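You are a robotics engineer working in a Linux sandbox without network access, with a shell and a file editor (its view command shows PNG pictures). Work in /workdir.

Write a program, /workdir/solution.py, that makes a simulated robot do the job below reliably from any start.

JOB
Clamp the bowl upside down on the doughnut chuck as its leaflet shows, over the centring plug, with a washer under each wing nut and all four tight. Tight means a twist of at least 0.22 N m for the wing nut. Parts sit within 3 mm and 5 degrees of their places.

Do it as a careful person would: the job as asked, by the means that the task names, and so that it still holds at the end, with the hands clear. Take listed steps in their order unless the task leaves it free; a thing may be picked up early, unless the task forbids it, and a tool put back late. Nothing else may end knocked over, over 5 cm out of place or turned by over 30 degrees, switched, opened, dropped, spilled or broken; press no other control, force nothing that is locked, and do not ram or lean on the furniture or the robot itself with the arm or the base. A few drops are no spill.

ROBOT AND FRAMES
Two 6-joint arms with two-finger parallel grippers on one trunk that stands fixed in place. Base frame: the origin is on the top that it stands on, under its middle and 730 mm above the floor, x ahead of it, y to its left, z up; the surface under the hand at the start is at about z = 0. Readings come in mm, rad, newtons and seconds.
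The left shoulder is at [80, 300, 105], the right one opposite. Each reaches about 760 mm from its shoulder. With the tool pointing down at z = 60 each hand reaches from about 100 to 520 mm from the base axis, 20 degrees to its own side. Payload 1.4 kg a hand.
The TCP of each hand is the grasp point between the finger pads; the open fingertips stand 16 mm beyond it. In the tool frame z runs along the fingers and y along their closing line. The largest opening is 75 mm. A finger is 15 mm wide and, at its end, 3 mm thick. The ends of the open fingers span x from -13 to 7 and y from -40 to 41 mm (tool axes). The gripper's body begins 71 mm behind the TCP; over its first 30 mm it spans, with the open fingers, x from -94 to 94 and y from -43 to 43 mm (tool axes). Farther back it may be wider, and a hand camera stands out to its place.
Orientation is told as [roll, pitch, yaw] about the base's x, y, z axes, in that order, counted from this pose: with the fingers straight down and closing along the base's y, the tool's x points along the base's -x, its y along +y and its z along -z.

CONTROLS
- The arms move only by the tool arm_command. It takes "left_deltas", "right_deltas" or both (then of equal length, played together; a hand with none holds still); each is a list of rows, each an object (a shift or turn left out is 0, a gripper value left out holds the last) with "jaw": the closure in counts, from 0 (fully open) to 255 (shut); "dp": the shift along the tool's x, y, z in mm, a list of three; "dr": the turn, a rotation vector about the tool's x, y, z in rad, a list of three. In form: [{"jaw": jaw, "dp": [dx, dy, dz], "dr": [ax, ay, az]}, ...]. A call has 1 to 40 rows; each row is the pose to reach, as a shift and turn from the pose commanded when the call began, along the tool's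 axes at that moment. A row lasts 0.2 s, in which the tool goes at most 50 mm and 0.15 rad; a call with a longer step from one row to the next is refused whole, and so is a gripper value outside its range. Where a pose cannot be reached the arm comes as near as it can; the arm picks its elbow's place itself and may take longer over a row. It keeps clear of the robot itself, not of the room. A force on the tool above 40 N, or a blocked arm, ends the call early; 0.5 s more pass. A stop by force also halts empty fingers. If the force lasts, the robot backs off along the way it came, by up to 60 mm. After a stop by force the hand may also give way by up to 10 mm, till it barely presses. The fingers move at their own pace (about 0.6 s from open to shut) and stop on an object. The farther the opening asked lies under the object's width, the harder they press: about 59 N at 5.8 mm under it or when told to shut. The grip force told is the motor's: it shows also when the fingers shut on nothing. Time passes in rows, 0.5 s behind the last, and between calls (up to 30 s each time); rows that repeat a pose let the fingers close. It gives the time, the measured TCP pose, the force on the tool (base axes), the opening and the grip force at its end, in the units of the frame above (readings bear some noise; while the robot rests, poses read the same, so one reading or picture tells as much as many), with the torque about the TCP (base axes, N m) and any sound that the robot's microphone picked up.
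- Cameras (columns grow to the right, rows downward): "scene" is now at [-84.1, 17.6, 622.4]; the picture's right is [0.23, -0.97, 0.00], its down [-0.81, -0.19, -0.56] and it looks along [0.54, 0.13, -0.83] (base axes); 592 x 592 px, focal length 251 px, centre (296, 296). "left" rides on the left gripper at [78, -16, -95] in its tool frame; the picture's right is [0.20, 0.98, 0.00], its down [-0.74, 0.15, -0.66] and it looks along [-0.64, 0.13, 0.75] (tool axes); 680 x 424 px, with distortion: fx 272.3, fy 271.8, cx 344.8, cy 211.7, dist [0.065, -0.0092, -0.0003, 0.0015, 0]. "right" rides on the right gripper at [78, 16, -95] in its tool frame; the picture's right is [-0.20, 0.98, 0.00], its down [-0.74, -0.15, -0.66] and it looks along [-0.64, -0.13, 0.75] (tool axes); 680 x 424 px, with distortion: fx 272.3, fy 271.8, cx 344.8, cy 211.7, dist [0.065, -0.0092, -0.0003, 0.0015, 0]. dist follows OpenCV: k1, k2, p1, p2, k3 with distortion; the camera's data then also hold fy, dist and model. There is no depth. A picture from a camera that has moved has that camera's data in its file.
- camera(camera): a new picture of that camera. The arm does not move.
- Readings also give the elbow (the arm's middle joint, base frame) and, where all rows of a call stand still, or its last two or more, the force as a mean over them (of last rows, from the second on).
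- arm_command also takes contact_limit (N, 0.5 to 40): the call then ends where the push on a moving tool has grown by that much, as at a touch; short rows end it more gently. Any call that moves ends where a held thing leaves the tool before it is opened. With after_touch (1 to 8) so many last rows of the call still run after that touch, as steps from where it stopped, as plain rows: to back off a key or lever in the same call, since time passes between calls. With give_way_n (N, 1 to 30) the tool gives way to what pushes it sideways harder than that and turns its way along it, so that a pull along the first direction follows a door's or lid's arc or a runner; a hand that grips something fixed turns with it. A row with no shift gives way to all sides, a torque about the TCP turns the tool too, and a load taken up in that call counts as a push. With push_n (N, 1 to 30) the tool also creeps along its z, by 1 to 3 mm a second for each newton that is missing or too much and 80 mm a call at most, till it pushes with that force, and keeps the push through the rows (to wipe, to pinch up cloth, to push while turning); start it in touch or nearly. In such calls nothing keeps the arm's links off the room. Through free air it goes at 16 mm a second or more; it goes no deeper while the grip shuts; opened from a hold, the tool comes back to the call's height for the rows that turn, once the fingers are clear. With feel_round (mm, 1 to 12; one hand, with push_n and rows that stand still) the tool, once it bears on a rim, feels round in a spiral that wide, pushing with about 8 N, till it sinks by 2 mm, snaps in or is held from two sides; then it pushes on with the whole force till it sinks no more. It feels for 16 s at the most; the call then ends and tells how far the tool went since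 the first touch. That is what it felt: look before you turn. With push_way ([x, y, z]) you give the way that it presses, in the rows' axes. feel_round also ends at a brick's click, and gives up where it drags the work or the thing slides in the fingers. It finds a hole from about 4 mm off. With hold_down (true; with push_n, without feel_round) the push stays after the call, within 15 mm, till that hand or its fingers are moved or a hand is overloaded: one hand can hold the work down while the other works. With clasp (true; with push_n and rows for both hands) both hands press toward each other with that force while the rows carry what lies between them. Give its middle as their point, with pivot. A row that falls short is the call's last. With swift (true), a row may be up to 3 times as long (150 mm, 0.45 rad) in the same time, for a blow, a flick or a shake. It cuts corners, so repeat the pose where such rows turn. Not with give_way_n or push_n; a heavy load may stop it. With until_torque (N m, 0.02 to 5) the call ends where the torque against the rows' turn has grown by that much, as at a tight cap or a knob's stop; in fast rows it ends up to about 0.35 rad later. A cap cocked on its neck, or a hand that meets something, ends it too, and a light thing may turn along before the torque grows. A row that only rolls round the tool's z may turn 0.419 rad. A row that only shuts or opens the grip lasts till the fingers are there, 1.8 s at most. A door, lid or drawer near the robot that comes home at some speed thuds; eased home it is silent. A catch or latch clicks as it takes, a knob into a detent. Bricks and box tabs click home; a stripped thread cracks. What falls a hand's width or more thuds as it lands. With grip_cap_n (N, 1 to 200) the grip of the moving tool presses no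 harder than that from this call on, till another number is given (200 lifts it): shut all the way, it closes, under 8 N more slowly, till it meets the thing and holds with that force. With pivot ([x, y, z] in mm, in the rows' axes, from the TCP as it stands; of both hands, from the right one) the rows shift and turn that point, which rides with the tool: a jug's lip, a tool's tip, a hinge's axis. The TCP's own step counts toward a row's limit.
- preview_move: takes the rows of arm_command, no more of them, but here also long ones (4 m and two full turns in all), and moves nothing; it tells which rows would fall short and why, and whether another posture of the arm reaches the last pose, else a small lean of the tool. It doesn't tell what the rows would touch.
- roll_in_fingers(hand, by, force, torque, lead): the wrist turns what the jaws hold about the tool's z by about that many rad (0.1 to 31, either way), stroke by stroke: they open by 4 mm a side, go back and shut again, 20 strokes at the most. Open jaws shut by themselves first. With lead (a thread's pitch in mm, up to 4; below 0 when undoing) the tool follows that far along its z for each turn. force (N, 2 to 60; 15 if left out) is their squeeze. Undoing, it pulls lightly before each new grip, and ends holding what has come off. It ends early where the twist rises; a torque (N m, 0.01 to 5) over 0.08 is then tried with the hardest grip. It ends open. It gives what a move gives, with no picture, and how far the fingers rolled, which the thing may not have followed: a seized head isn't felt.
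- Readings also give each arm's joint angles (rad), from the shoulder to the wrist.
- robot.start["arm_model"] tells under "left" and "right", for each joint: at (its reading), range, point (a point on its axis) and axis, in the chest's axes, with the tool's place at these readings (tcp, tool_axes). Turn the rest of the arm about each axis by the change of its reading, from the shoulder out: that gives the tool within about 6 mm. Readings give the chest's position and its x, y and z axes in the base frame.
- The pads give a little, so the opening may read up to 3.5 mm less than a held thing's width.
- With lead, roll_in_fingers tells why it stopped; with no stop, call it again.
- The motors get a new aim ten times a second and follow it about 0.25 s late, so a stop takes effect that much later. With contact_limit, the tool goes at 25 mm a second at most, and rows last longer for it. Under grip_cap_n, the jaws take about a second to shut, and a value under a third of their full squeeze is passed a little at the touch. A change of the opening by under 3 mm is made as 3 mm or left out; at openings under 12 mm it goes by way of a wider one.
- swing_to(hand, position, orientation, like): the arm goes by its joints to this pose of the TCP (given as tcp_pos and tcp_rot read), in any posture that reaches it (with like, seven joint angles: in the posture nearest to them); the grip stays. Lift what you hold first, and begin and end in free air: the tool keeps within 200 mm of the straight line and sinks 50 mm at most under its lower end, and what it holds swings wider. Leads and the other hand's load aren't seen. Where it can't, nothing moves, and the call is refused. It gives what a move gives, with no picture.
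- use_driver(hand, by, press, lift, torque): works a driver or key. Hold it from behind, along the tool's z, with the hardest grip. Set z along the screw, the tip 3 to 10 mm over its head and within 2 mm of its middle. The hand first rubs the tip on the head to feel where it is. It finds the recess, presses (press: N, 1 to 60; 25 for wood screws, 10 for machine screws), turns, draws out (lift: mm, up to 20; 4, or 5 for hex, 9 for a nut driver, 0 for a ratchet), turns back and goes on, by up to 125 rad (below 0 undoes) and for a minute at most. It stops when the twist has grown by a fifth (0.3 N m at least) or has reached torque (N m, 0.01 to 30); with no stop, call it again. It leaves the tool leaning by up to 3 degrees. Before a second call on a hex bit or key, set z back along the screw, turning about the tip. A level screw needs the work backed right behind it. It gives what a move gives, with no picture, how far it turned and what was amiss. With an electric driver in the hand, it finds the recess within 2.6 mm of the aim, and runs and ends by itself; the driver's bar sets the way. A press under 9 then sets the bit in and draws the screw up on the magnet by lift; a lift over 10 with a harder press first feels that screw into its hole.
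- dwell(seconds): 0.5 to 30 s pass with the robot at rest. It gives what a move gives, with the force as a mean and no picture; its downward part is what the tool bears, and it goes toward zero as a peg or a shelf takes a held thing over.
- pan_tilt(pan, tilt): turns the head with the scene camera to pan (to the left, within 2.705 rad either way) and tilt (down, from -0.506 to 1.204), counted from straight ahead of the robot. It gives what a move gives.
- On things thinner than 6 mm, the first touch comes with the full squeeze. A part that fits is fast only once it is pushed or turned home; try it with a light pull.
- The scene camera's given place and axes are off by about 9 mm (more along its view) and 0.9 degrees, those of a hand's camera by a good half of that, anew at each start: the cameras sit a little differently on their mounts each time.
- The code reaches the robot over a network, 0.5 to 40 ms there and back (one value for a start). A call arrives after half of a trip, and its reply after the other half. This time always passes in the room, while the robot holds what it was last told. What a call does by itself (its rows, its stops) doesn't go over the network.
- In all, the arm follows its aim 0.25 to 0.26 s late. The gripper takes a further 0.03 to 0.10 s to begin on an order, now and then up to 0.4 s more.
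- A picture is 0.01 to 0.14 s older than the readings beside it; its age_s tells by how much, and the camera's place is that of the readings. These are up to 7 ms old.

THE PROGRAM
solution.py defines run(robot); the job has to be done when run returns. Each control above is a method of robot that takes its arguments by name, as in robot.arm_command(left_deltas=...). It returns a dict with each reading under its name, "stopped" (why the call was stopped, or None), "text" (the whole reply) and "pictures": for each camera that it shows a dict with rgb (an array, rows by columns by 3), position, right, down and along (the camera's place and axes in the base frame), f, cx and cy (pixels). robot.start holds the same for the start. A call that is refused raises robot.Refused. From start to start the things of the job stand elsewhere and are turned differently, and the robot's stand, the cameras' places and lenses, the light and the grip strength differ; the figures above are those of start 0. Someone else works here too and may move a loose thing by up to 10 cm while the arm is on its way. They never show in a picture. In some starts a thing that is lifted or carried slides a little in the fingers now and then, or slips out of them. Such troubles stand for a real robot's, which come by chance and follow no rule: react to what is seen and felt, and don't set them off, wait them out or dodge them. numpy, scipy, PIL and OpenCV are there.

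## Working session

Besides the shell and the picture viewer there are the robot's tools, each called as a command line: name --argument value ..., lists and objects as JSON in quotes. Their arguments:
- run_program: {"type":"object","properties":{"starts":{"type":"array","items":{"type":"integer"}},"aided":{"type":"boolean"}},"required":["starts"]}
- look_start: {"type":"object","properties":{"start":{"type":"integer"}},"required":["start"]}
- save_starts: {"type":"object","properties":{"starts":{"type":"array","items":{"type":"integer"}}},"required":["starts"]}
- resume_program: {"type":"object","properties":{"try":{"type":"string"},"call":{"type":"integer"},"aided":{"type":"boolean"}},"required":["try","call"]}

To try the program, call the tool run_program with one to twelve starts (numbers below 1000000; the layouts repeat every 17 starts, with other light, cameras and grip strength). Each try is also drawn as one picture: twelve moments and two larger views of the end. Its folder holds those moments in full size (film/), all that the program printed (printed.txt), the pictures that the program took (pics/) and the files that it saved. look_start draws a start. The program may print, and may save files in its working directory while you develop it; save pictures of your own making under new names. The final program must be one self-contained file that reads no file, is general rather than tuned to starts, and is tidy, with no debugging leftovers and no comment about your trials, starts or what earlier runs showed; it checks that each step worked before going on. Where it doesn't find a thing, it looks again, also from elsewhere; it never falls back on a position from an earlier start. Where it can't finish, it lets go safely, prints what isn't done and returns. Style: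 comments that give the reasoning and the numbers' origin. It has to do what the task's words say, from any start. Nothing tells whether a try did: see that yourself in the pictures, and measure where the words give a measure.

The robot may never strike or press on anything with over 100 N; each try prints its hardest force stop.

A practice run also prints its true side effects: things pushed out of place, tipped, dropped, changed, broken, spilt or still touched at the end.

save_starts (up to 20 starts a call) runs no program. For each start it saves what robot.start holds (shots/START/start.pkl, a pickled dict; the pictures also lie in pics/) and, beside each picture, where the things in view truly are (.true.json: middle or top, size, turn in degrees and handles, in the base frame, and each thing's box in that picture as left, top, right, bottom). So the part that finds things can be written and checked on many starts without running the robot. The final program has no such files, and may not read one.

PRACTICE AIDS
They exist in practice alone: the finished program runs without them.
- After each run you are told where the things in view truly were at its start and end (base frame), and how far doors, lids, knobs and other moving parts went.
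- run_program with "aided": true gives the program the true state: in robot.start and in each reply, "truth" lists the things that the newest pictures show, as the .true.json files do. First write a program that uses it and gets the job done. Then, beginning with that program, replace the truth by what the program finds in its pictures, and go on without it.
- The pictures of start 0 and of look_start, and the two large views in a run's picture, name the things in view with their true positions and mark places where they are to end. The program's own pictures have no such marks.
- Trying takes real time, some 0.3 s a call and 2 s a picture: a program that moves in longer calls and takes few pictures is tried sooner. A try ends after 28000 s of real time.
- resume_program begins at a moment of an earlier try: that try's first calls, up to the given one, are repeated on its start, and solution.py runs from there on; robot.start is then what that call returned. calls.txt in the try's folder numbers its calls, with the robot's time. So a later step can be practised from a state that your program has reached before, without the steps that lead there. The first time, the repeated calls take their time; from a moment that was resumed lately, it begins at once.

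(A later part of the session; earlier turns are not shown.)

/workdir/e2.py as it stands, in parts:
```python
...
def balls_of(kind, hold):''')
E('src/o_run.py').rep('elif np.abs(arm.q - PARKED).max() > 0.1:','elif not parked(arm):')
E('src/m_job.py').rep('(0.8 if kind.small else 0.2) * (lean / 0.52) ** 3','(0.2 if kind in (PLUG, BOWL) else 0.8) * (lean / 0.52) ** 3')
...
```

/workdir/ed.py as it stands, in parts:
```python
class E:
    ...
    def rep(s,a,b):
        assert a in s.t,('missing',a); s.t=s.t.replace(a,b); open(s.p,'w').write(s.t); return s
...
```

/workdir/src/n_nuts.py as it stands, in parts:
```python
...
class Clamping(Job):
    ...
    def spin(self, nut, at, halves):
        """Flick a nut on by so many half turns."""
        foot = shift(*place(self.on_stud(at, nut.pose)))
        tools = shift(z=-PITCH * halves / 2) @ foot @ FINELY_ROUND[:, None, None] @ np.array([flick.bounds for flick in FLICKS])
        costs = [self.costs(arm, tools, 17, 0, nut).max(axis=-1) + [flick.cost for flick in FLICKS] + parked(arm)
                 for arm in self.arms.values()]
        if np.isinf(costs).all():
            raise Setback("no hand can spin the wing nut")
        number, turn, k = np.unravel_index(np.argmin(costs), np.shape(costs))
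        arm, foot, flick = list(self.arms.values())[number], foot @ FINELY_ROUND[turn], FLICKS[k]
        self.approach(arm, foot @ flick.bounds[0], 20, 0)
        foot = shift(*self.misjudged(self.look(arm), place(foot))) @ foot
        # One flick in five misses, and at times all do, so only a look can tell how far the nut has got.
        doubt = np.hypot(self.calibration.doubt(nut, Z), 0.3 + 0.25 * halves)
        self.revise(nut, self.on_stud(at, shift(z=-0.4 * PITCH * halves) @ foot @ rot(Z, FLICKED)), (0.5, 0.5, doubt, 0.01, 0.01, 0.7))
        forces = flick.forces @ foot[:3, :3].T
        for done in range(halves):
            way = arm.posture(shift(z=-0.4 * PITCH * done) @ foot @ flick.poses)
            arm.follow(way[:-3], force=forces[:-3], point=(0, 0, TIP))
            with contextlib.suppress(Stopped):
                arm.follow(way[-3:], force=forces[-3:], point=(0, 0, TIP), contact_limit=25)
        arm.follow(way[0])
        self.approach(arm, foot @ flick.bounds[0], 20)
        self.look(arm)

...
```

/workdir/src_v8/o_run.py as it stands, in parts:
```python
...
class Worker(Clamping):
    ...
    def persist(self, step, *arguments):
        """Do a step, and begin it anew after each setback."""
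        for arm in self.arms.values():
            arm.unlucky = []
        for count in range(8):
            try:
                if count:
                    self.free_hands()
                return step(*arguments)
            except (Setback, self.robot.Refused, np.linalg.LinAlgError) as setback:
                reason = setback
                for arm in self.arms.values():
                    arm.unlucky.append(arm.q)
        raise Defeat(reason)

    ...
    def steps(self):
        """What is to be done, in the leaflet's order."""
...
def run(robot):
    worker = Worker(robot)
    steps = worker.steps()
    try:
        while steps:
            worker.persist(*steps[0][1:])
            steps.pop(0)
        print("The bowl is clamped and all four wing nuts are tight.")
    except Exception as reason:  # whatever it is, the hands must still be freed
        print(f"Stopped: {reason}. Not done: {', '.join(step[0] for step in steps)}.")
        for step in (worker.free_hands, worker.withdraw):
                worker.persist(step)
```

```bash
cd /workdir; python3 - <<'EOF'
from ed import E
E('src/o_run.py').rep('''                reason = setback
''','''                reason = setback
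                print(f"Setback: {setback}.")
''')
E('src/o_run.py').rep('''            steps.pop(0)
''','''            print(f"Done: {steps.pop(0)[0]}.")
''')
E('src/n_nuts.py').rep('''        # One flick in five misses, and at times all do, so only a look can tell how far the nut has got.
''','''        # Any flick may miss. Four in five are counted, but only a look can tell how far the nut has got.
''')
EOF
cat src/f_bench.py | head -150; awk 'length>150{print FILENAME": "FNR": "length}' src/*.py
```

```text
# ---------------------------------------------------------------- the bench and the ways over it

TOP = crate((-2000, -2000, -100), (2000, 2000, 0))
FLOORS = {BOARD: 7.0, CHUCK: CHUCK_TOP, RING: RING_THICKNESS}  # level tops that something may fall on
HEAD_POST = [drum(55, 0, 75), crate((-160, -45, 0), (32, 45, 720))]
# An arm as boxes on its links: foot, upper arm, forearm, then motor, body, fingers and camera of the hand.
ARM_BOXES = [(0, (-45, -45, -105), (55, 45, 35)), (1, (-45, -45, 0), (45, 45, 310)), (2, (-100, -40, -40), (0, 40, 290)), (6, (-78, -36, -260), (-10, 36, -86)),
             (6, (-96, -62, -86), (8, 62, -48)), (6, (-60, -48, -48), (6, 48, 17)), (6, (0, -32, -122), (102, 32, -78))]


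class Thing:
    """A thing for as long as nothing moves it: its pose as fitted, and what was expected of that."""

    def __init__(self, kind, pose, spread):
        self.kind, self.pose, self.guess, self.spread = kind, pose, pose, np.array(spread, float)
        self.sights = []   # the directions from which a hand's camera has seen it
        self.misses = 0    # pictures in a row that should have shown it and did not
        self.done = False  # it is where the job wants it

    @property
    def middle(self):
        return apply(self.pose, [self.kind.shape.middle])[0]

    def obstacles(self):
        return [(to_local @ inv(self.pose), half, bore) for to_local, half, bore in self.kind.solids]


def parked(arm):
    return np.abs(arm.q - PARKED).max() < 0.15


def balls_of(kind, hold):
    """Balls in the tool's frame that fill a held thing."""
    radius = 3.0 if kind.small else 6.0
    cells = np.unique(np.round(kind.shape.corners / radius / 1.5), axis=0, return_index=True)[1]
    corners = kind.shape.corners[cells]
    inward = np.clip(kind.shape.middle - corners, -radius, radius)
    return np.c_[apply(hold, corners + inward * [0.5, 0.5, 1]), np.full(len(corners), radius)]


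class Bench:
    """Where things are thought to be, and moves that keep clear of them."""

    def __init__(self, robot):
        self.arms = {side: Arm(robot, side) for side in SHOULDER}
        self.arms["left"].other, self.arms["right"].other = self.arms["right"], self.arms["left"]
        self.things = []
        self.rng = np.random.default_rng(0)

    def all_of(self, kind):
        return [thing for thing in self.things if thing.kind is kind]

    def number(self, arm):
        return list(self.arms).index(arm.side)

    def walls(self):
        """The leaflet leans on the wall with one corner, and the chuck is fixed square to that wall."""
        if not (self.all_of(LEAFLET) and self.all_of(CHUCK)):
            return []
        leaflet, chuck = (level(self.all_of(kind)[0].pose) for kind in (LEAFLET, CHUCK))
        askew = np.clip(wrap(heading(chuck[:3, X]) - heading(leaflet[:3, X]), np.pi / 2), -0.25, 0.25)
        return [crate((-2000, 96 + 210 * abs(np.sin(askew)), 0), (2000, 1000, 2000), leaflet @ rot(Z, askew))]

    def floor_under(self, point):
        """The height of what a loose thing there would rest on."""
        tops = [0.0]
        for thing in self.things:
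            top = thing.pose[Z, 3] + FLOORS.get(thing.kind, np.inf)
            if top < point[Z] + 4 and distance_to(thing.obstacles()[:1], np.array([[*point[:2], top - 1]]))[0] < 0:
                tops.append(top)
        return max(tops)

    def obstacles(self, arm=None, but=None, top=True):
        """All that is in the way; for an arm, also the other one, which is parked while it works."""
        found = [TOP] * top + HEAD_POST + self.walls()
        if arm:
            found += [crate(low, high, arm.other.links(PARKED)[link]) for link, low, high in ARM_BOXES]
        return found + [o for thing in self.things if thing is not but for o in thing.obstacles()]

    def clearance(self, arm, q, opening, obstacles, load=None):
        centres, radii = arm_balls(arm.side, arm.links(q), opening, load)
        # The arm knows where its own foot is, so a third of the margin will do there.
        return np.minimum((distance_to(obstacles, centres) - radii).min(axis=-1), 3 * own_clearance(arm.side, q, opening))

    def travel(self, arm, goal, opening=None, margin=22.0):
        """Go to a posture by a free way. The other arm is parked first."""
        if np.isnan(goal).any():
            raise Setback(f"out of the {arm.side} arm's reach")
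        if arm.adrift:
            arm.rest()
        if goal is not PARKED:
            self.park(arm.other)
        if opening is not None and own_clearance(arm.side, np.array([arm.q, goal]), OPEN).min() < 15:
            # Beside its own foot the hand has to be slim, so the fingers close before it goes and open after.
            arm.open(min(opening, arm.opening))
            self.travel(arm, goal, margin=margin)
            return arm.open(opening)
        obstacles = self.obstacles(arm)
        load = None if arm.held is None else balls_of(arm.held, arm.hold)
        width = max(arm.width, opening or 0)
        ends = np.array([arm.q, goal])
        room = self.clearance(arm, ends, width, obstacles, load)

        def free(way):
            # An end may lie closer to something than the margin; the way then has to gain room from it.
            from_ends = np.linalg.norm(way[:, None] - ends, axis=2)
            needed = np.minimum(margin, (room - 1 + 40 * from_ends).min(axis=1))
            return self.clearance(arm, way, width, obstacles, load) > needed

        # Loose things may have been moved, so a long way leads over them: with the upper arm drawn back.
        corners = [arm.q, goal]
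        tips = place(forward(arm.side, ends))
        if np.linalg.norm(tips[0] - tips[1]) > 90:
            high = np.clip(ends + np.outer(np.clip(170 - tips[:, Z], 0, 130) / 400, [0, -1, 0, 1, 0, 0]),
                           LOWEST + 0.06, HIGHEST - 0.06)
            corners[1:1] = high[free(high)]
        way = [arm.q] + [q for a, b in zip(corners, corners[1:]) for q in connect(a, b, free, self.rng)[1:]]
        arm.follow(way[1:], opening=opening, pace=1.0 if arm.held is None else 0.6)
        if arm.adrift:  # the controller refuses that near the robot's body
            arm.rest()
        # Near the stretched arm the controller settles on other joint angles, so it is the hand that is checked.
        if (np.abs(gap(*forward(arm.side, np.array([arm.q, goal])))) > np.repeat([20, 0.08], 3)).any():
            arm.rest()
            raise Setback(f"the {arm.side} arm has not arrived")

    def park(self, arm):
        if not parked(arm):
            self.travel(arm, PARKED, margin=30)

    def viewpoints(self, arm, target, distance, margin):
        """Postures from which the hand's camera has a free view of a point, with their lines of sight."""
        n, rng = 3000, self.rng
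        # The fingers fill the picture's lower half, so the point has to show in the upper one.
        u, v = rng.uniform(-0.65, 0.65, n), rng.uniform(0.25, 0.5, n)
        ray = rot(Z, rng.uniform(-np.pi, np.pi, n)) @ rot(X, np.pi - rng.uniform(0, 60, n) * DEG)
        camera = (shift(*target) @ ray @ shift(z=-rng.uniform(*distance, n)) @ rot(Z, rng.uniform(-np.pi, np.pi, n))
                  @ rot(X, -v) @ rot(Y, -u))
        q = arm.posture(camera @ inv(arm.mount))
        good = np.flatnonzero((room_left(q) > 0.08) & (q[:, 1] > -0.9) & (q[:, 2] < 2.6))[:300]
        q, eye, sight, obstacles = q[good], place(camera[good]), ray[good, :3, Z], self.obstacles(arm)
        line = np.linspace(eye, target - 65 * sight, 15)
        good = (self.clearance(arm, q, OPEN, obstacles) > margin) & (distance_to(obstacles, line).min(axis=0) > 0)
        return q[good], sight[good]
src/f_bench.py: 9: 160
```

```bash
cd /workdir; cat src/e_parts.py src/i_look.py
```

```text
# ---------------------------------------------------------------- the things of the job

FLAT = (0.3, 0.004)  # spread of height and tilt for what lies flat on the top


class Kind:
    """What a thing looks like and how much room it takes, in its own frame (z up from its foot)."""

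    def __init__(self, name, shape, solids=(), turns=0, rests=(np.eye(4),), give=FLAT, tint=None):
        self.name, self.shape, self.solids = name, shape, solids
        self.turns = turns  # how often it looks the same in a full turn; 0 for a round thing
        self.rests = rests  # the poses in which it is found ...
        self.give = give    # ... and their spread in height and tilt
        self.tint = tint    # weights of L, a and b, and the least that it differs from the bench by them
        self.small = shape.radius < 30

    def spread(self, across, turn):
        """Of a pose at rest whose place and heading are known that well."""
        return np.array([across, across, self.give[0], self.give[1], self.give[1], turn if self.turns else 1e-3])

    def headings(self, step):
        """Turns about the upright that give each look once, so many rad apart."""
        return rot(Z, np.arange(0, 2 * np.pi / self.turns - 1e-6, step) if self.turns else np.zeros(1))


WOOD, METAL = ((0, 0, 1), 12), ((0, -1, 0), -8)  # yellower than the bench; hardly redder
# All measures were taken from pictures of the hand cameras.
CHUCK_TOP, STUD_TOP, RING_SEAT, RING_THICKNESS, WASHER_THICKNESS = 48.0, 104.5, 80.0, 12.0, 2.0
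STUDS = [(80 * np.cos(a), 80 * np.sin(a), 0) for a in np.arange(45, 360, 90) * DEG]  # in order round the chuck
PEGS = [(x, -24, 0) for x in (-84, -28, 28, 84)]
PEG_SHOULDER = 18.0
WING = [(7.6, 1.5), (12, 3.1), (16.8, 8.1), (18.4, 11.5), (19.4, 15.1), (17.9, 18.6), (14.1, 19.6), (10, 16.6), (6.4, 10)]
WING_TIP = 15.0  # height of the nut's widest place
PITCH = 1.25     # M8


CHUCK = Kind("chuck",
             Shape(rod(94.8, 30.3, CHUCK_TOP, 48), rod(4.6, CHUCK_TOP, 58.3, 12),
                   *[lathe([(0, CHUCK_TOP), (3.8, CHUCK_TOP), (3.8, STUD_TOP - 0.7), (3.1, STUD_TOP), (0, STUD_TOP)], 12, at)
                     for at in STUDS]),
             [drum(95, 0, CHUCK_TOP)] + [drum(4, 0, STUD_TOP, T=shift(*at)) for at in STUDS], turns=4, tint=WOOD)
PLUG = Kind("plug", Shape(lathe([(0, 0), (54.3, 0), (54.3, 3.5), (51.4, 8.5), (15.8, 6.5), (15.8, 23), (0, 23)], 36), crease=0.9),
            [drum(53.5, 0, 8), drum(15.5, 0, 25)], tint=((1, 0, 1), 15))
BOWL = Kind("bowl", Shape(lathe([(0, 0), (61.5, 0), (60.5, 10), (57.5, 20), (52.2, 29), (44.5, 37), (32.5, 43), (22.6, 44),
                                 (24.5, 56), (0, 56)], 36)),
            [drum(61.5, 0, 18), drum(56, 0, 29), drum(48, 0, 37), drum(38, 0, 43), drum(24.5, 0, 56)],
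            tint=((0, 1, 0), 12))
# The ring's holes and its cork lining count only as lines on its top.
RING = Kind("ring", Shape(lathe([(47, 0), (95, 0), (95, 12), (47, 12)], 48), lathe([(44.4, 4), (47, 4), (47, 12), (44, 12)], 32),
                          *[rod(4.5, 11, 12.02, 12, at) for at in STUDS]),
            [drum(95, 0, RING_THICKNESS, bore=44.5)], turns=4, rests=[shift(z=8)], give=(7, 0.09), tint=WOOD)
WASHER = Kind("washer", Shape(lathe([(4.5, 0), (12, 0), (12, 2), (4.5, 2)], 24)), [drum(12, 0, 2)], tint=METAL)
NUT = Kind("wing nut", Shape(lathe([(4.5, 0), (8, 0), (6.4, 10.2), (4.5, 10.2)], 16),
                             *[capped([[(way * x, way * y, z) for x, z in WING] for y in (1.3, -1.3)]) for way in (1, -1)], glossy=True),
           [drum(8, 0, 10), crate((-19.3, -1.3, 4), (19.3, 1.3, 19.5))], turns=2,
           rests=[shift(z=z) @ rot(X, tilt * DEG) @ shift(z=-10)  # lying, leaning on an edge, standing
                  for z, tilt in ((6.3, 96), (6.3, -96), (13, 122), (13, -122), (10, 0))],
           give=(3, 0.2), tint=METAL)
BOARD = Kind("peg board", Shape(brick((-110, -46, 0), (110, 46, 7)),
                                *[lathe([(0, 7), (5.3, 7), (5.3, 18), (3, 18), (3, 22), (0, 22)], 12, at) for at in PEGS]),
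             [crate((-110, -46, 0), (110, 46, 7))] + [drum(5.3, 0, 22, T=shift(*at)) for at in PEGS], turns=1, tint=WOOD)
REST = Kind("ring rest", Shape(brick((-85, -41, 0), (85, -29, 15)), brick((-85, 29, 0), (85, 41, 15)), brick((-6, -29, 0), (6, 29, 4))),
            [crate((-85, -41, 0), (85, 41, 16))], turns=2, tint=((-1, 0, 0), 3))
# The leaflet leans back from its lower edge, its print toward -y; every other panel gives the lines between them.
SHEET = shift(0, -96, 0) @ rot(X, 61 * DEG)
PRINT = [brick((-210, 0, -1), (210, 303, 0))] + [brick((x, y, 0), (x + 100, y + 132, 0.1))
                                                 for x, y in ((-200, 10), (-100, 142), (0, 10), (100, 142))]
LEAFLET = Kind("leaflet", Shape(*[(apply(SHEET, corners), faces) for corners, faces in PRINT]),
               [crate((-210, 0, -110), (210, 303, 0), SHEET)], turns=1)
# Sections of a finger: z, near and far edge along x, and the thickness at each.
FINGER = [(-62, 5.3, -65, 27, 8), (-51, 5.3, -54.3, 24.4, 7), (-10.8, 5.3, -28.6, 7.4, 4), (16.8, 5.3, -7.4, 2.4, 2.4)]


def finger_pair(width, grow=0.0, sections=FINGER):
    inner = width / 2 + 0.7 - grow
    one = np.array([[(far - grow, inner, z + grow), (near + grow, inner, z + grow), (near + grow, inner + a + 2 * grow, z + grow),
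                     (far - grow, inner + b + 2 * grow, z + grow)] for z, near, far, a, b in sections])
    return capped(one), capped(one[:, ::-1] * [1, -1, 1])


def fingers(width):
    return Kind("fingers", Shape(*finger_pair(width), crease=-1), turns=1)


PALM = brick((-94, -66, -100), (6, 66, -48))


def hand_shape(width):
    """All of the hand that stands in its camera's way, with half a millimetre for blur."""
    return Shape(*finger_pair(width, 0.5), PALM)


def pinch(leans, depth):
    """Tool poses that close along y on the origin, with the fingers' lowest corner so deep below it."""
    leans = np.asarray(leans) * DEG
    along = np.clip(leans / 0.5, -1, 1) * FINGER_EDGE  # the point of the fingers' end that lies under the origin
    lowest = (FINGER_EDGE - np.abs(along)) * np.abs(np.sin(leans))
    return shift(z=lowest - depth) @ pointing(0, leans) @ shift(-along, 0, -TIP)


class Grip:
    """How a kind is held. A family of grasps is (tool poses in the thing's frame, the width that the fingers read, cost)."""

    def __init__(self, families, spare, squeeze, mass):
        self.grasps = np.vstack([poses for poses, _, _ in families])
        self.widths, self.costs = np.vstack([np.tile(rest, (len(poses), 1)) for poses, *rest in families]).T
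        self.openings, self.opening = self.widths + spare, self.widths[0] + spare
        self.squeeze, self.mass = squeeze, mass


# At a little over 50 degrees the camera meets the bench, so the steps are finer there.
LEANS = np.r_[np.arange(-27.5, 41, 7.5), 46, 50.5, 56, np.arange(62.5, 86, 7.5)]
QUARTER = rot(Z, np.pi / 2)
SPAN, BOSS = 37.8, 13.0  # what the fingers read across a nut's wings and across its boss
FROM_ABOVE = shift(z=WING_TIP) @ QUARTER @ pinch(LEANS, 11)
GRIPS = {
    PLUG: Grip([(shift(z=18) @ pinch(LEANS, 7.5), 31, 0)], spare=21, squeeze=40, mass=0.06),   # by its knob
    BOWL: Grip([(shift(z=52) @ pinch(LEANS, 6.5), 47.5, 0)], spare=20, squeeze=45, mass=0.1),  # by its foot
    # By its wall, between two holes and either way round. Fingers that reached deeper would meet the bowl.
    RING: Grip([(rot(Z, a * DEG) @ shift(0, 69.7, 9) @ rot(Z, way) @ pinch(LEANS, 4.5), 49.8, 0)
                for a in (-22, -11, 0, 11, 22) for way in (0, np.pi)], spare=18, squeeze=55, mass=0.17),
    # By its rim: deep in the fingers where there is room below it, with the very tips on a bare top.
    WASHER: Grip([(shift(z=1) @ pinch(LEANS, depth), 22.9, cost) for depth, cost in ((5.5, 0), (1.5, 3))],
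                 spare=13, squeeze=50, mass=0.006),
    # Standing or lying by the tips of its wings; lying also along its boss, to get it out of a corner.
    NUT: Grip([(FROM_ABOVE, SPAN, 0)]
              + [(shift(z=WING_TIP) @ rot(X, tilt * DEG) @ QUARTER @ pinch(np.arange(-35, 46, 8), 5.5), SPAN, 0) for tilt in (96, -96)]
              + [(shift(z=6) @ rot(X, tilt * DEG) @ pinch((-35, -25, -10, 10, 30, 45), 5), BOSS, 2) for tilt in (90, -90)],
              spare=15, squeeze=25, mass=0.012)}


# ---------------------------------------------------------------- looking for things

# robot: its own parts that are in the way; fits: of the things that were sighted in the picture
Shot = collections.namedtuple("Shot", "eye view robot fits")
LIMBS = [(link, Shape(brick(low, high))) for link, low, high in ARM_BOXES]
MAST = Shape(rod(55, 0, 75, 12), rod(30, 75, 450, 8))


class Lookout(Bench):
    """Takes pictures, finds things in them, and keeps the calibration up to date."""

    def __init__(self, robot):
        super().__init__(robot)
        self.robot = robot
        self.calibration = Calibration(self.arms)

    def shoot(self, arm=None):
        name = arm.side if arm else "scene"
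        return self.develop(self.robot.camera(camera=name)["pictures"][name], arm)

    def develop(self, picture, arm):
        shot = Shot(Eye(picture, arm), View.of(picture), [], {})
        if arm:
            self.sight_fingers(shot, arm)
            tool = inv(shot.eye.on_tool(arm.errors))
            shot.robot.append((hand_shape(arm.width), tool))
            if arm.held is not None:
                shot.robot.append((arm.held.shape, tool @ arm.hold))
        back = inv(self.camera(shot))
        shot.robot.append((MAST, back))
        for other in self.arms.values():
            if other is not arm:
                shot.robot.extend((shape, back @ other.links(other.q)[link]) for link, shape in LIMBS)
        return shot

    def sight_fingers(self, shot, arm):
        """The fingers in the picture tell how the camera sits on the hand. A few sightings are enough."""
        count = sum(thing is None and eye.name == arm.side for eye, thing, *_ in self.calibration.sightings)
        if arm.held is None and count < 8:
            kind = fingers(arm.width)
            guess, spread = self.calibration.expect(shot.eye, kind, np.eye(4), on_tool=True)
            fit = shot.view.locate(kind, [guess], spread, [(Shape(PALM), guess)], self.rng)
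            if fit and fit.support > 0.5:
                self.calibration.add(shot.eye, kind, None, fit)
                self.calibration.adjust()

    def camera(self, shot):
        return shot.eye.pose(self.calibration.errors[shot.eye.name])

    def blockers(self, shot, but=None):
        back = inv(self.camera(shot))
        # The ring rocks on the bowl. Taken a little low, it cannot seem to hide what lies on it.
        low = shift(z=-6 * (but is None or but.kind.small))
        return shot.robot + [(thing.kind.shape, back @ (low @ thing.pose if thing.kind is RING else thing.pose))
                             for thing in self.things if thing is not but]

    def tinted(self, shot, kind, T):
        """Does the surface differ from the bench around it as this kind's does?"""
        a, b, c = apply(T, kind.shape.triangles[kind.shape.facing(place(inv(T)))]).swapaxes(0, 1)
        area = np.linalg.norm(np.cross(b - a, c - a), axis=1)
        inside = self.rng.choice((a + b + c) / 3, 60, p=area / area.sum())
        around = apply(T, 1.35 * kind.shape.radius * rot(Z, np.arange(40))[:, :3, X])
        colours = []
        for points in (inside, around):
            columns, rows = shot.view.project(points[shot.view.shows(points)]).astype(int).T
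            if not len(rows):
                return False
            colours.append(np.median(shot.view.lab[rows, columns], axis=0))
        return (colours[0] - colours[1]) @ kind.tint[0] > kind.tint[1]

    def scan(self, shot, kind, floor=0.0, count=6):
        """Likely places of a kind on a level surface, each as a list of poses, from matching its plan as seen from above."""
        camera, view = self.camera(shot), shot.view
        scale = 1.2 * (camera[Z, 3] - floor) / view.focal[0]
        x, y = np.meshgrid(*[np.arange(-230, 231) * scale + at for at in place(camera)[:2] + 130 * scale * camera[:2, Z]])
        height = floor + {CHUCK: CHUCK_TOP, BOWL: 5}.get(kind, kind.rests[0][Z, 3] + kind.shape.middle[Z] * (kind is not NUT))
        points = apply(inv(camera), np.dstack([x, y, np.full(x.shape, height)]))
        above = View(cv2.remap(view.lab, view.project(points).astype(np.float32), None, cv2.INTER_LINEAR), (1, 1), (0, 0))
        above.grain = view.grain
        free = view.in_sight(points[1::3, 1::3], self.blockers(shot))
        above.tensor[..., 1:] *= cv2.resize(cv2.erode(free.astype(np.uint8), None), x.shape)[..., None]
        poses = [T @ rest for rest in kind.rests for T in kind.headings(2 if kind is RING else max(0.07, 2.5 * scale / kind.shape.radius))]
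        scores = []
        for T in poses:
            points, along, weights = kind.shape.outline(apply(inv(T), [(10, 10, 1e4)])[0], T[Z, :3], 70)
            normals = np.cross(along @ T[:3, :3].T, UP)[:, :2]
            scores.append(above.match(230 + apply(T, points)[:, :2] / scale, normals, weights, np.array([230, 230])))
        score = functools.reduce(np.maximum, scores).copy()
        for _ in range(count):
            column, row = cv2.minMaxLoc(score)[3]
            cv2.circle(score, (column, row), int(0.7 * kind.shape.radius / scale), 0, -1)
            # Seen aslant, a nut is little like its plan, so the next best poses nearby are offered too.
            near = np.hypot(x - x[row, column], y - y[row, column]) < (9 * scale if kind is NUT else 0.1)
            around = np.array([plane[near] for plane in scores])
            best = np.argsort(-around.max(axis=1))[:16 if kind is NUT else 1]
            at = around[best].argmax(axis=1)
            yield shift(x[near][at], y[near][at], floor) @ np.array(poses)[best]

    def scan_for_leaflet(self, shot, count=6):
        """It has no plan to speak of, so its face is tried all over the bench, in strides of 90 mm."""
        def faces_camera(T):
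            return place(inv(T @ SHEET))[Z] > 150  # seen edge-on, it would match any straight line

        back, view, options = inv(self.camera(shot)), shot.view, []
        for x, y, yaw in itertools.product(range(200, 1000, 90), range(-720, 721, 90), np.arange(-180, 60, 6) * DEG):
            T = back @ shift(x, y) @ rot(Z, yaw)
            if faces_camera(T) and view.shows(apply(T, [LEAFLET.shape.middle]))[0]:
                _, pixels, normals, weights, shown = view.trace(LEAFLET.shape, T, [], 80)
                _, score, _, at = cv2.minMaxLoc(view.match(pixels, normals, weights, np.array([14, 14])))
                middle = apply(T, [LEAFLET.shape.middle])
                slide = view.motion(middle, place(T))[0, :, :3] @ back[:3, :2]
                pose = shift(*np.linalg.solve(slide, np.subtract(at, 14))) @ inv(back) @ T
                options.append((score * shown * faces_camera(back @ pose), pose))
        return [pose[None] for _, pose in sorted(options, key=lambda o: -o[0])[:count]]

    def spot(self, shot, kind, floor=0.0, count=6):
        """Things of a kind that a picture shows and that are not known yet, as fits, the best first."""
        back, blockers, fits = inv(self.camera(shot)), self.blockers(shot), []
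        spread = turned(back) @ np.diag(kind.spread(15 if kind is LEAFLET else 4, 0.08) ** 2) @ turned(back).T
        for poses in self.scan_for_leaflet(shot) if kind is LEAFLET else self.scan(shot, kind, floor, count):
            # The plan says little about the turn of what stands tall.
            if kind is CHUCK or (kind is NUT and tilt_of(poses[0]) < 0.5):
                poses = np.r_[poses[0] @ kind.headings(0.2), poses[1:]]
            fit = shot.view.locate(kind, back @ poses, spread + Calibration.floor(shot.eye, kind, back @ poses[0]), blockers, self.rng,
                                   4 if kind is NUT else 2)
            if fit and fit.shown > 0.4 and (kind.tint is None or self.tinted(shot, kind, fit.pose)):
                fits.append(fit)
        return sorted(fits, key=lambda fit: -fit.merit)
```

```bash
cd /workdir; python3 - <<'EOF'
from ed import E
E('src/f_bench.py').rep('''ARM_BOXES = [(0, (-45, -45, -105), (55, 45, 35)), (1, (-45, -45, 0), (45, 45, 310)), (2, (-100, -40, -40), (0, 40, 290)), (6, (-78, -36, -260), (-10, 36, -86)),
             (6, (-96, -62, -86), (8, 62, -48)), (6, (-60, -48, -48), (6, 48, 17)), (6, (0, -32, -122), (102, 32, -78))]''',
'''ARM_BOXES = [(0, (-45, -45, -105), (55, 45, 35)), (1, (-45, -45, 0), (45, 45, 310)), (2, (-100, -40, -40), (0, 40, 290)),
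             (6, (-78, -36, -260), (-10, 36, -86)), (6, (-96, -62, -86), (8, 62, -48)), (6, (-60, -48, -48), (6, 48, 17)),
             (6, (0, -32, -122), (102, 32, -78))]''')
EOF
python3 build.py final; python3 -m py_compile solution.py && python3 -c "import solution; print('ok')"; wc solution.py; grep -n "open(\|import \|pickle\|truth" solution.py | grep -v "arm.open\|def open"; python3 -m pyflakes solution.py 2>/dev/null | head; rm -rf src_v9; cp -r src src_v9; nproc
```

```text
ok
  2612  18414 142002 solution.py
5:import collections
6:import contextlib
7:import functools
8:import itertools
9:import re
11:import cv2
12:import numpy as np
13:from scipy.linalg import block_diag
14:from scipy.ndimage import median_filter, uniform_filter
15:from scipy.spatial import ConvexHull
16:from scipy.spatial.transform import Rotation
2
```

run_program --starts '[200,201,202,203]'

```text
start 200: the program ran to its end; ended at 2496 s after 1549 calls; force stops 0; side effects: none; picture: runs/076_start200/film.png
truly, at the start (base frame, mm): centring plug middle [391.0, -522.0, 13.0], turned -48.0 degrees; turned bowl middle [740.0, -466.0, 28.0], turned 37.0 degrees; plywood clamp ring middle [399.0, 88.0, 6.0], turned -56.0 degrees; steel washer middle [47.0, -152.0, 19.0], turned -21.0 degrees; steel washer middle [99.0, -172.0, 19.0], turned -21.0 degrees; steel washer middle [152.0, -192.0, 19.0], turned -21.0 degrees; steel washer middle [204.0, -212.0, 19.0], turned -21.0 degrees; wing nut middle [309.0, -45.0, 6.0], turned -10.0 degrees; wing nut middle [178.0, 22.0, 6.0], turned 162.0 degrees; wing nut middle [462.0, -105.0, 6.0], turned -178.0 degrees; wing nut middle [289.0, -112.0, 6.0], turned 39.0 degrees; ring rest middle [238.0, 201.0,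 8.0], turned -60.0 degrees; long peg board middle [134.0, -159.0, 11.0], turned -21.0 degrees; chuck leaflet middle [773.0, -160.0, 133.0], turned -45.0 degrees
truly, at the end (base frame, mm): turned bowl middle [489.0, -269.0, 76.0], turned 36.0 degrees; plywood clamp ring middle [488.0, -269.0, 86.0], turned -135.0 degrees; steel washer middle [408.0, -270.0, 93.0], turned 105.0 degrees; steel washer middle [487.0, -189.0, 93.0], turned -165.0 degrees; wing nut middle [568.0, -269.0, 105.0], turned -63.0 degrees; wing nut middle [488.0, -349.0, 105.0], turned -178.0 degrees; wing nut middle [488.0, -189.0, 104.0], turned 157.0 degrees; wing nut middle [408.0, -269.0, 104.0], turned -125.0 degrees; ring rest middle [238.0, 201.0, 8.0], turned -60.0 degrees; long peg board middle [133.0, -160.0, 11.0], turned -21.0 degrees
Done: finding the chuck.
Done: calibrating the left arm.
Done: calibrating the right arm.
Done: fitting the plug.
Done: fitting the bowl.
Done: fitting the ring.
Done: fitting washer 1.
Done: fitting washer 2.
Done: fitting washer 3.
Done: fitting washer 4.
Done: fitting the wing nuts.
Setback: the fingers have slipped off the wing nut.
Setback: the fingers have slipped off the wing nut.
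Setback: the fingers have slipped off the wing nut.
Setback: the fingers closed to 13 mm on the wing nut.
Setback: the fingers have slipped off the wing nut.
Setback: the fingers have slipped off the wing nut.
Setback: the fingers have slipped off the wing nut.
Setback: the fingers have slipped off the wing nut.
Setback: the fingers have slipped off the wing nut.
Setback: the fingers have slipped off the wing nut.
Setback: the fingers have slipped off the wing nut.
Setback: the fingers have slipped off the wing nut.
Setback: the fingers have slipped off the wing nut.
Setback: the fingers have slipped off the wing nut.
Setback: the fingers have slipped off the wing nut.
Done: tightening the wing nuts.
Done: taking the hands away.
The bowl is clamped and all four wing nuts are tight.

start 201: the program ran to its end; ended at 2039 s after 917 calls; force stops 0; side effects: none; picture: runs/076_start201/film.png
truly, at the start (base frame, mm): centring plug middle [135.0, -448.0, 13.0], turned 165.0 degrees; turned bowl middle [316.0, -623.0, 28.0], turned 99.0 degrees; plywood clamp ring middle [303.0, -194.0, 6.0], turned 39.0 degrees; steel washer middle [170.0, 182.0, 19.0], turned -96.0 degrees; steel washer middle [164.0, 126.0, 19.0], turned -96.0 degrees; steel washer middle [158.0, 71.0, 19.0], turned -96.0 degrees; steel washer middle [152.0, 15.0, 19.0], turned -96.0 degrees; wing nut middle [319.0, -19.0, 6.0], turned 106.0 degrees; wing nut middle [302.0, 239.0, 6.0], turned 35.0 degrees; wing nut middle [307.0, 155.0, 6.0], turned -55.0 degrees; wing nut middle [481.0, 73.0, 6.0], turned -131.0 degrees; ring rest middle [405.0, 100.0, 8.0], turned -90.0 degrees; chuck leaflet middle [577.0, -514.0, 133.0], turned -91.0 degrees; long peg board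 middle [185.0, 96.0, 11.0], turned -96.0 degrees
truly, at the end (base frame, mm): turned bowl middle [305.0, -386.0, 76.0], turned 129.0 degrees; plywood clamp ring middle [305.0, -386.0, 86.0], turned 0.0 degrees; steel washer middle [249.0, -329.0, 93.0], turned -75.0 degrees; wing nut middle [248.0, -442.0, 104.0], turned 115.0 degrees; wing nut middle [362.0, -328.0, 104.0], turned -162.0 degrees; wing nut middle [248.0, -328.0, 105.0], turned -150.0 degrees; wing nut middle [362.0, -442.0, 104.0], turned -73.0 degrees
Done: finding the chuck.
Done: calibrating the left arm.
Done: calibrating the right arm.
Done: fitting the plug.
Done: fitting the bowl.
Done: fitting the ring.
Done: fitting washer 1.
Done: fitting washer 2.
Done: fitting washer 3.
Done: fitting washer 4.
Setback: the left arm stopped short (stopped in row 5 (left hand): the held thing left the tool; the commanded pose is now the measured one).
Done: fitting the wing nuts.
Setback: the fingers closed to 36 mm on the wing nut.
Done: tightening the wing nuts.
Done: taking the hands away.
The bowl is clamped and all four wing nuts are tight.

start 202: the program ran to its end; ended at 2567 s after 1392 calls; force stops 1, the hardest at 40 N; side effects: none; picture: runs/076_start202/film.png
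truly, at the start (base frame, mm): centring plug middle [603.0, -106.0, 13.0], turned 6.0 degrees; turned bowl middle [796.0, 123.0, 28.0], turned -153.0 degrees; plywood clamp ring middle [413.0, 339.0, 15.0], turned 2.0 degrees; steel washer middle [100.0, -48.0, 19.0], turned -2.0 degrees; steel washer middle [156.0, -50.0, 19.0], turned -2.0 degrees; steel washer middle [212.0, -52.0, 19.0], turned -2.0 degrees; steel washer middle [268.0, -55.0, 19.0], turned -2.0 degrees; wing nut middle [334.0, -51.0, 6.0], turned 118.0 degrees; wing nut middle [262.0, -131.0, 6.0], turned 136.0 degrees; wing nut middle [393.0, -29.0, 6.0], turned -153.0 degrees; wing nut middle [125.0, 64.0, 6.0], turned 37.0 degrees; ring rest middle [278.0, 259.0, 8.0], turned -7.0 degrees; long peg board middle [185.0, -27.0, 11.0], turned -2.0 degrees; chuck leaflet middle [760.0, 334.0, 133.0], turned 0.0 degrees
truly, at the end (base frame, mm): turned bowl middle [634.0, 56.0, 76.0], turned -167.0 degrees; plywood clamp ring middle [635.0, 56.0, 86.0], turned 180.0 degrees; steel washer middle [692.0, 112.0, 93.0], turned 91.0 degrees; wing nut middle [578.0, 112.0, 105.0], turned -180.0 degrees; wing nut middle [692.0, -2.0, 104.0], turned 121.0 degrees; wing nut middle [578.0, -2.0, 105.0], turned 169.0 degrees; wing nut middle [692.0, 112.0, 104.0], turned -43.0 degrees; ring rest middle [277.0, 258.0, 8.0], turned -8.0 degrees
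Done: finding the chuck.
Done: calibrating the left arm.
Done: calibrating the right arm.
Done: fitting the plug.
Done: fitting the bowl.
Done: fitting the ring.
Done: fitting washer 1.
Done: fitting washer 2.
Done: fitting washer 3.
Done: fitting washer 4.
Done: fitting the wing nuts.
Done: tightening the wing nuts.
Done: taking the hands away.
The bowl is clamped and all four wing nuts are tight.

start 203: the program ran to its end; ended at 1901 s after 927 calls; force stops 0; side effects: none; picture: runs/076_start203/film.png
truly, at the start (base frame, mm): centring plug middle [96.0, -453.0, 13.0], turned -72.0 degrees; turned bowl middle [352.0, -608.0, 28.0], turned -104.0 degrees; plywood clamp ring middle [594.0, -106.0, 6.0], turned 54.0 degrees; steel washer middle [204.0, 122.0, 19.0], turned -129.0 degrees; steel washer middle [169.0, 79.0, 19.0], turned -129.0 degrees; steel washer middle [134.0, 35.0, 19.0], turned -129.0 degrees; steel washer middle [98.0, -9.0, 19.0], turned -129.0 degrees; wing nut middle [301.0, -113.0, 6.0], turned -53.0 degrees; wing nut middle [92.0, -159.0, 6.0], turned -110.0 degrees; wing nut middle [203.0, -180.0, 6.0], turned -163.0 degrees; wing nut middle [344.0, -249.0, 6.0], turned 90.0 degrees; chuck leaflet middle [566.0, -519.0, 133.0], turned -91.0 degrees; ring rest middle [565.0, 91.0, 8.0], turned -107.0 degrees; long peg board middle [170.0, 42.0, 11.0], turned -129.0 degrees
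truly, at the end (base frame, mm): centring plug middle [305.0, -385.0, 61.0], turned 92.0 degrees; turned bowl middle [306.0, -385.0, 76.0], turned -89.0 degrees; plywood clamp ring middle [305.0, -385.0, 86.0], turned 0.0 degrees; steel washer middle [362.0, -329.0, 93.0], turned 165.0 degrees; wing nut middle [248.0, -328.0, 104.0], turned -35.0 degrees; wing nut middle [248.0, -442.0, 104.0], turned 104.0 degrees; wing nut middle [362.0, -442.0, 104.0], turned 161.0 degrees; wing nut middle [362.0, -328.0, 105.0], turned 178.0 degrees
Done: finding the chuck.
Done: calibrating the left arm.
Done: calibrating the right arm.
Setback: the plug lies badly in the fingers.
Done: fitting the plug.
Done: fitting the bowl.
Done: fitting the ring.
Done: fitting washer 1.
Done: fitting washer 2.
Done: fitting washer 3.
Done: fitting washer 4.
Done: fitting the wing nuts.
Done: tightening the wing nuts.
Done: taking the hands away.
The bowl is clamped and all four wing nuts are tight.
```

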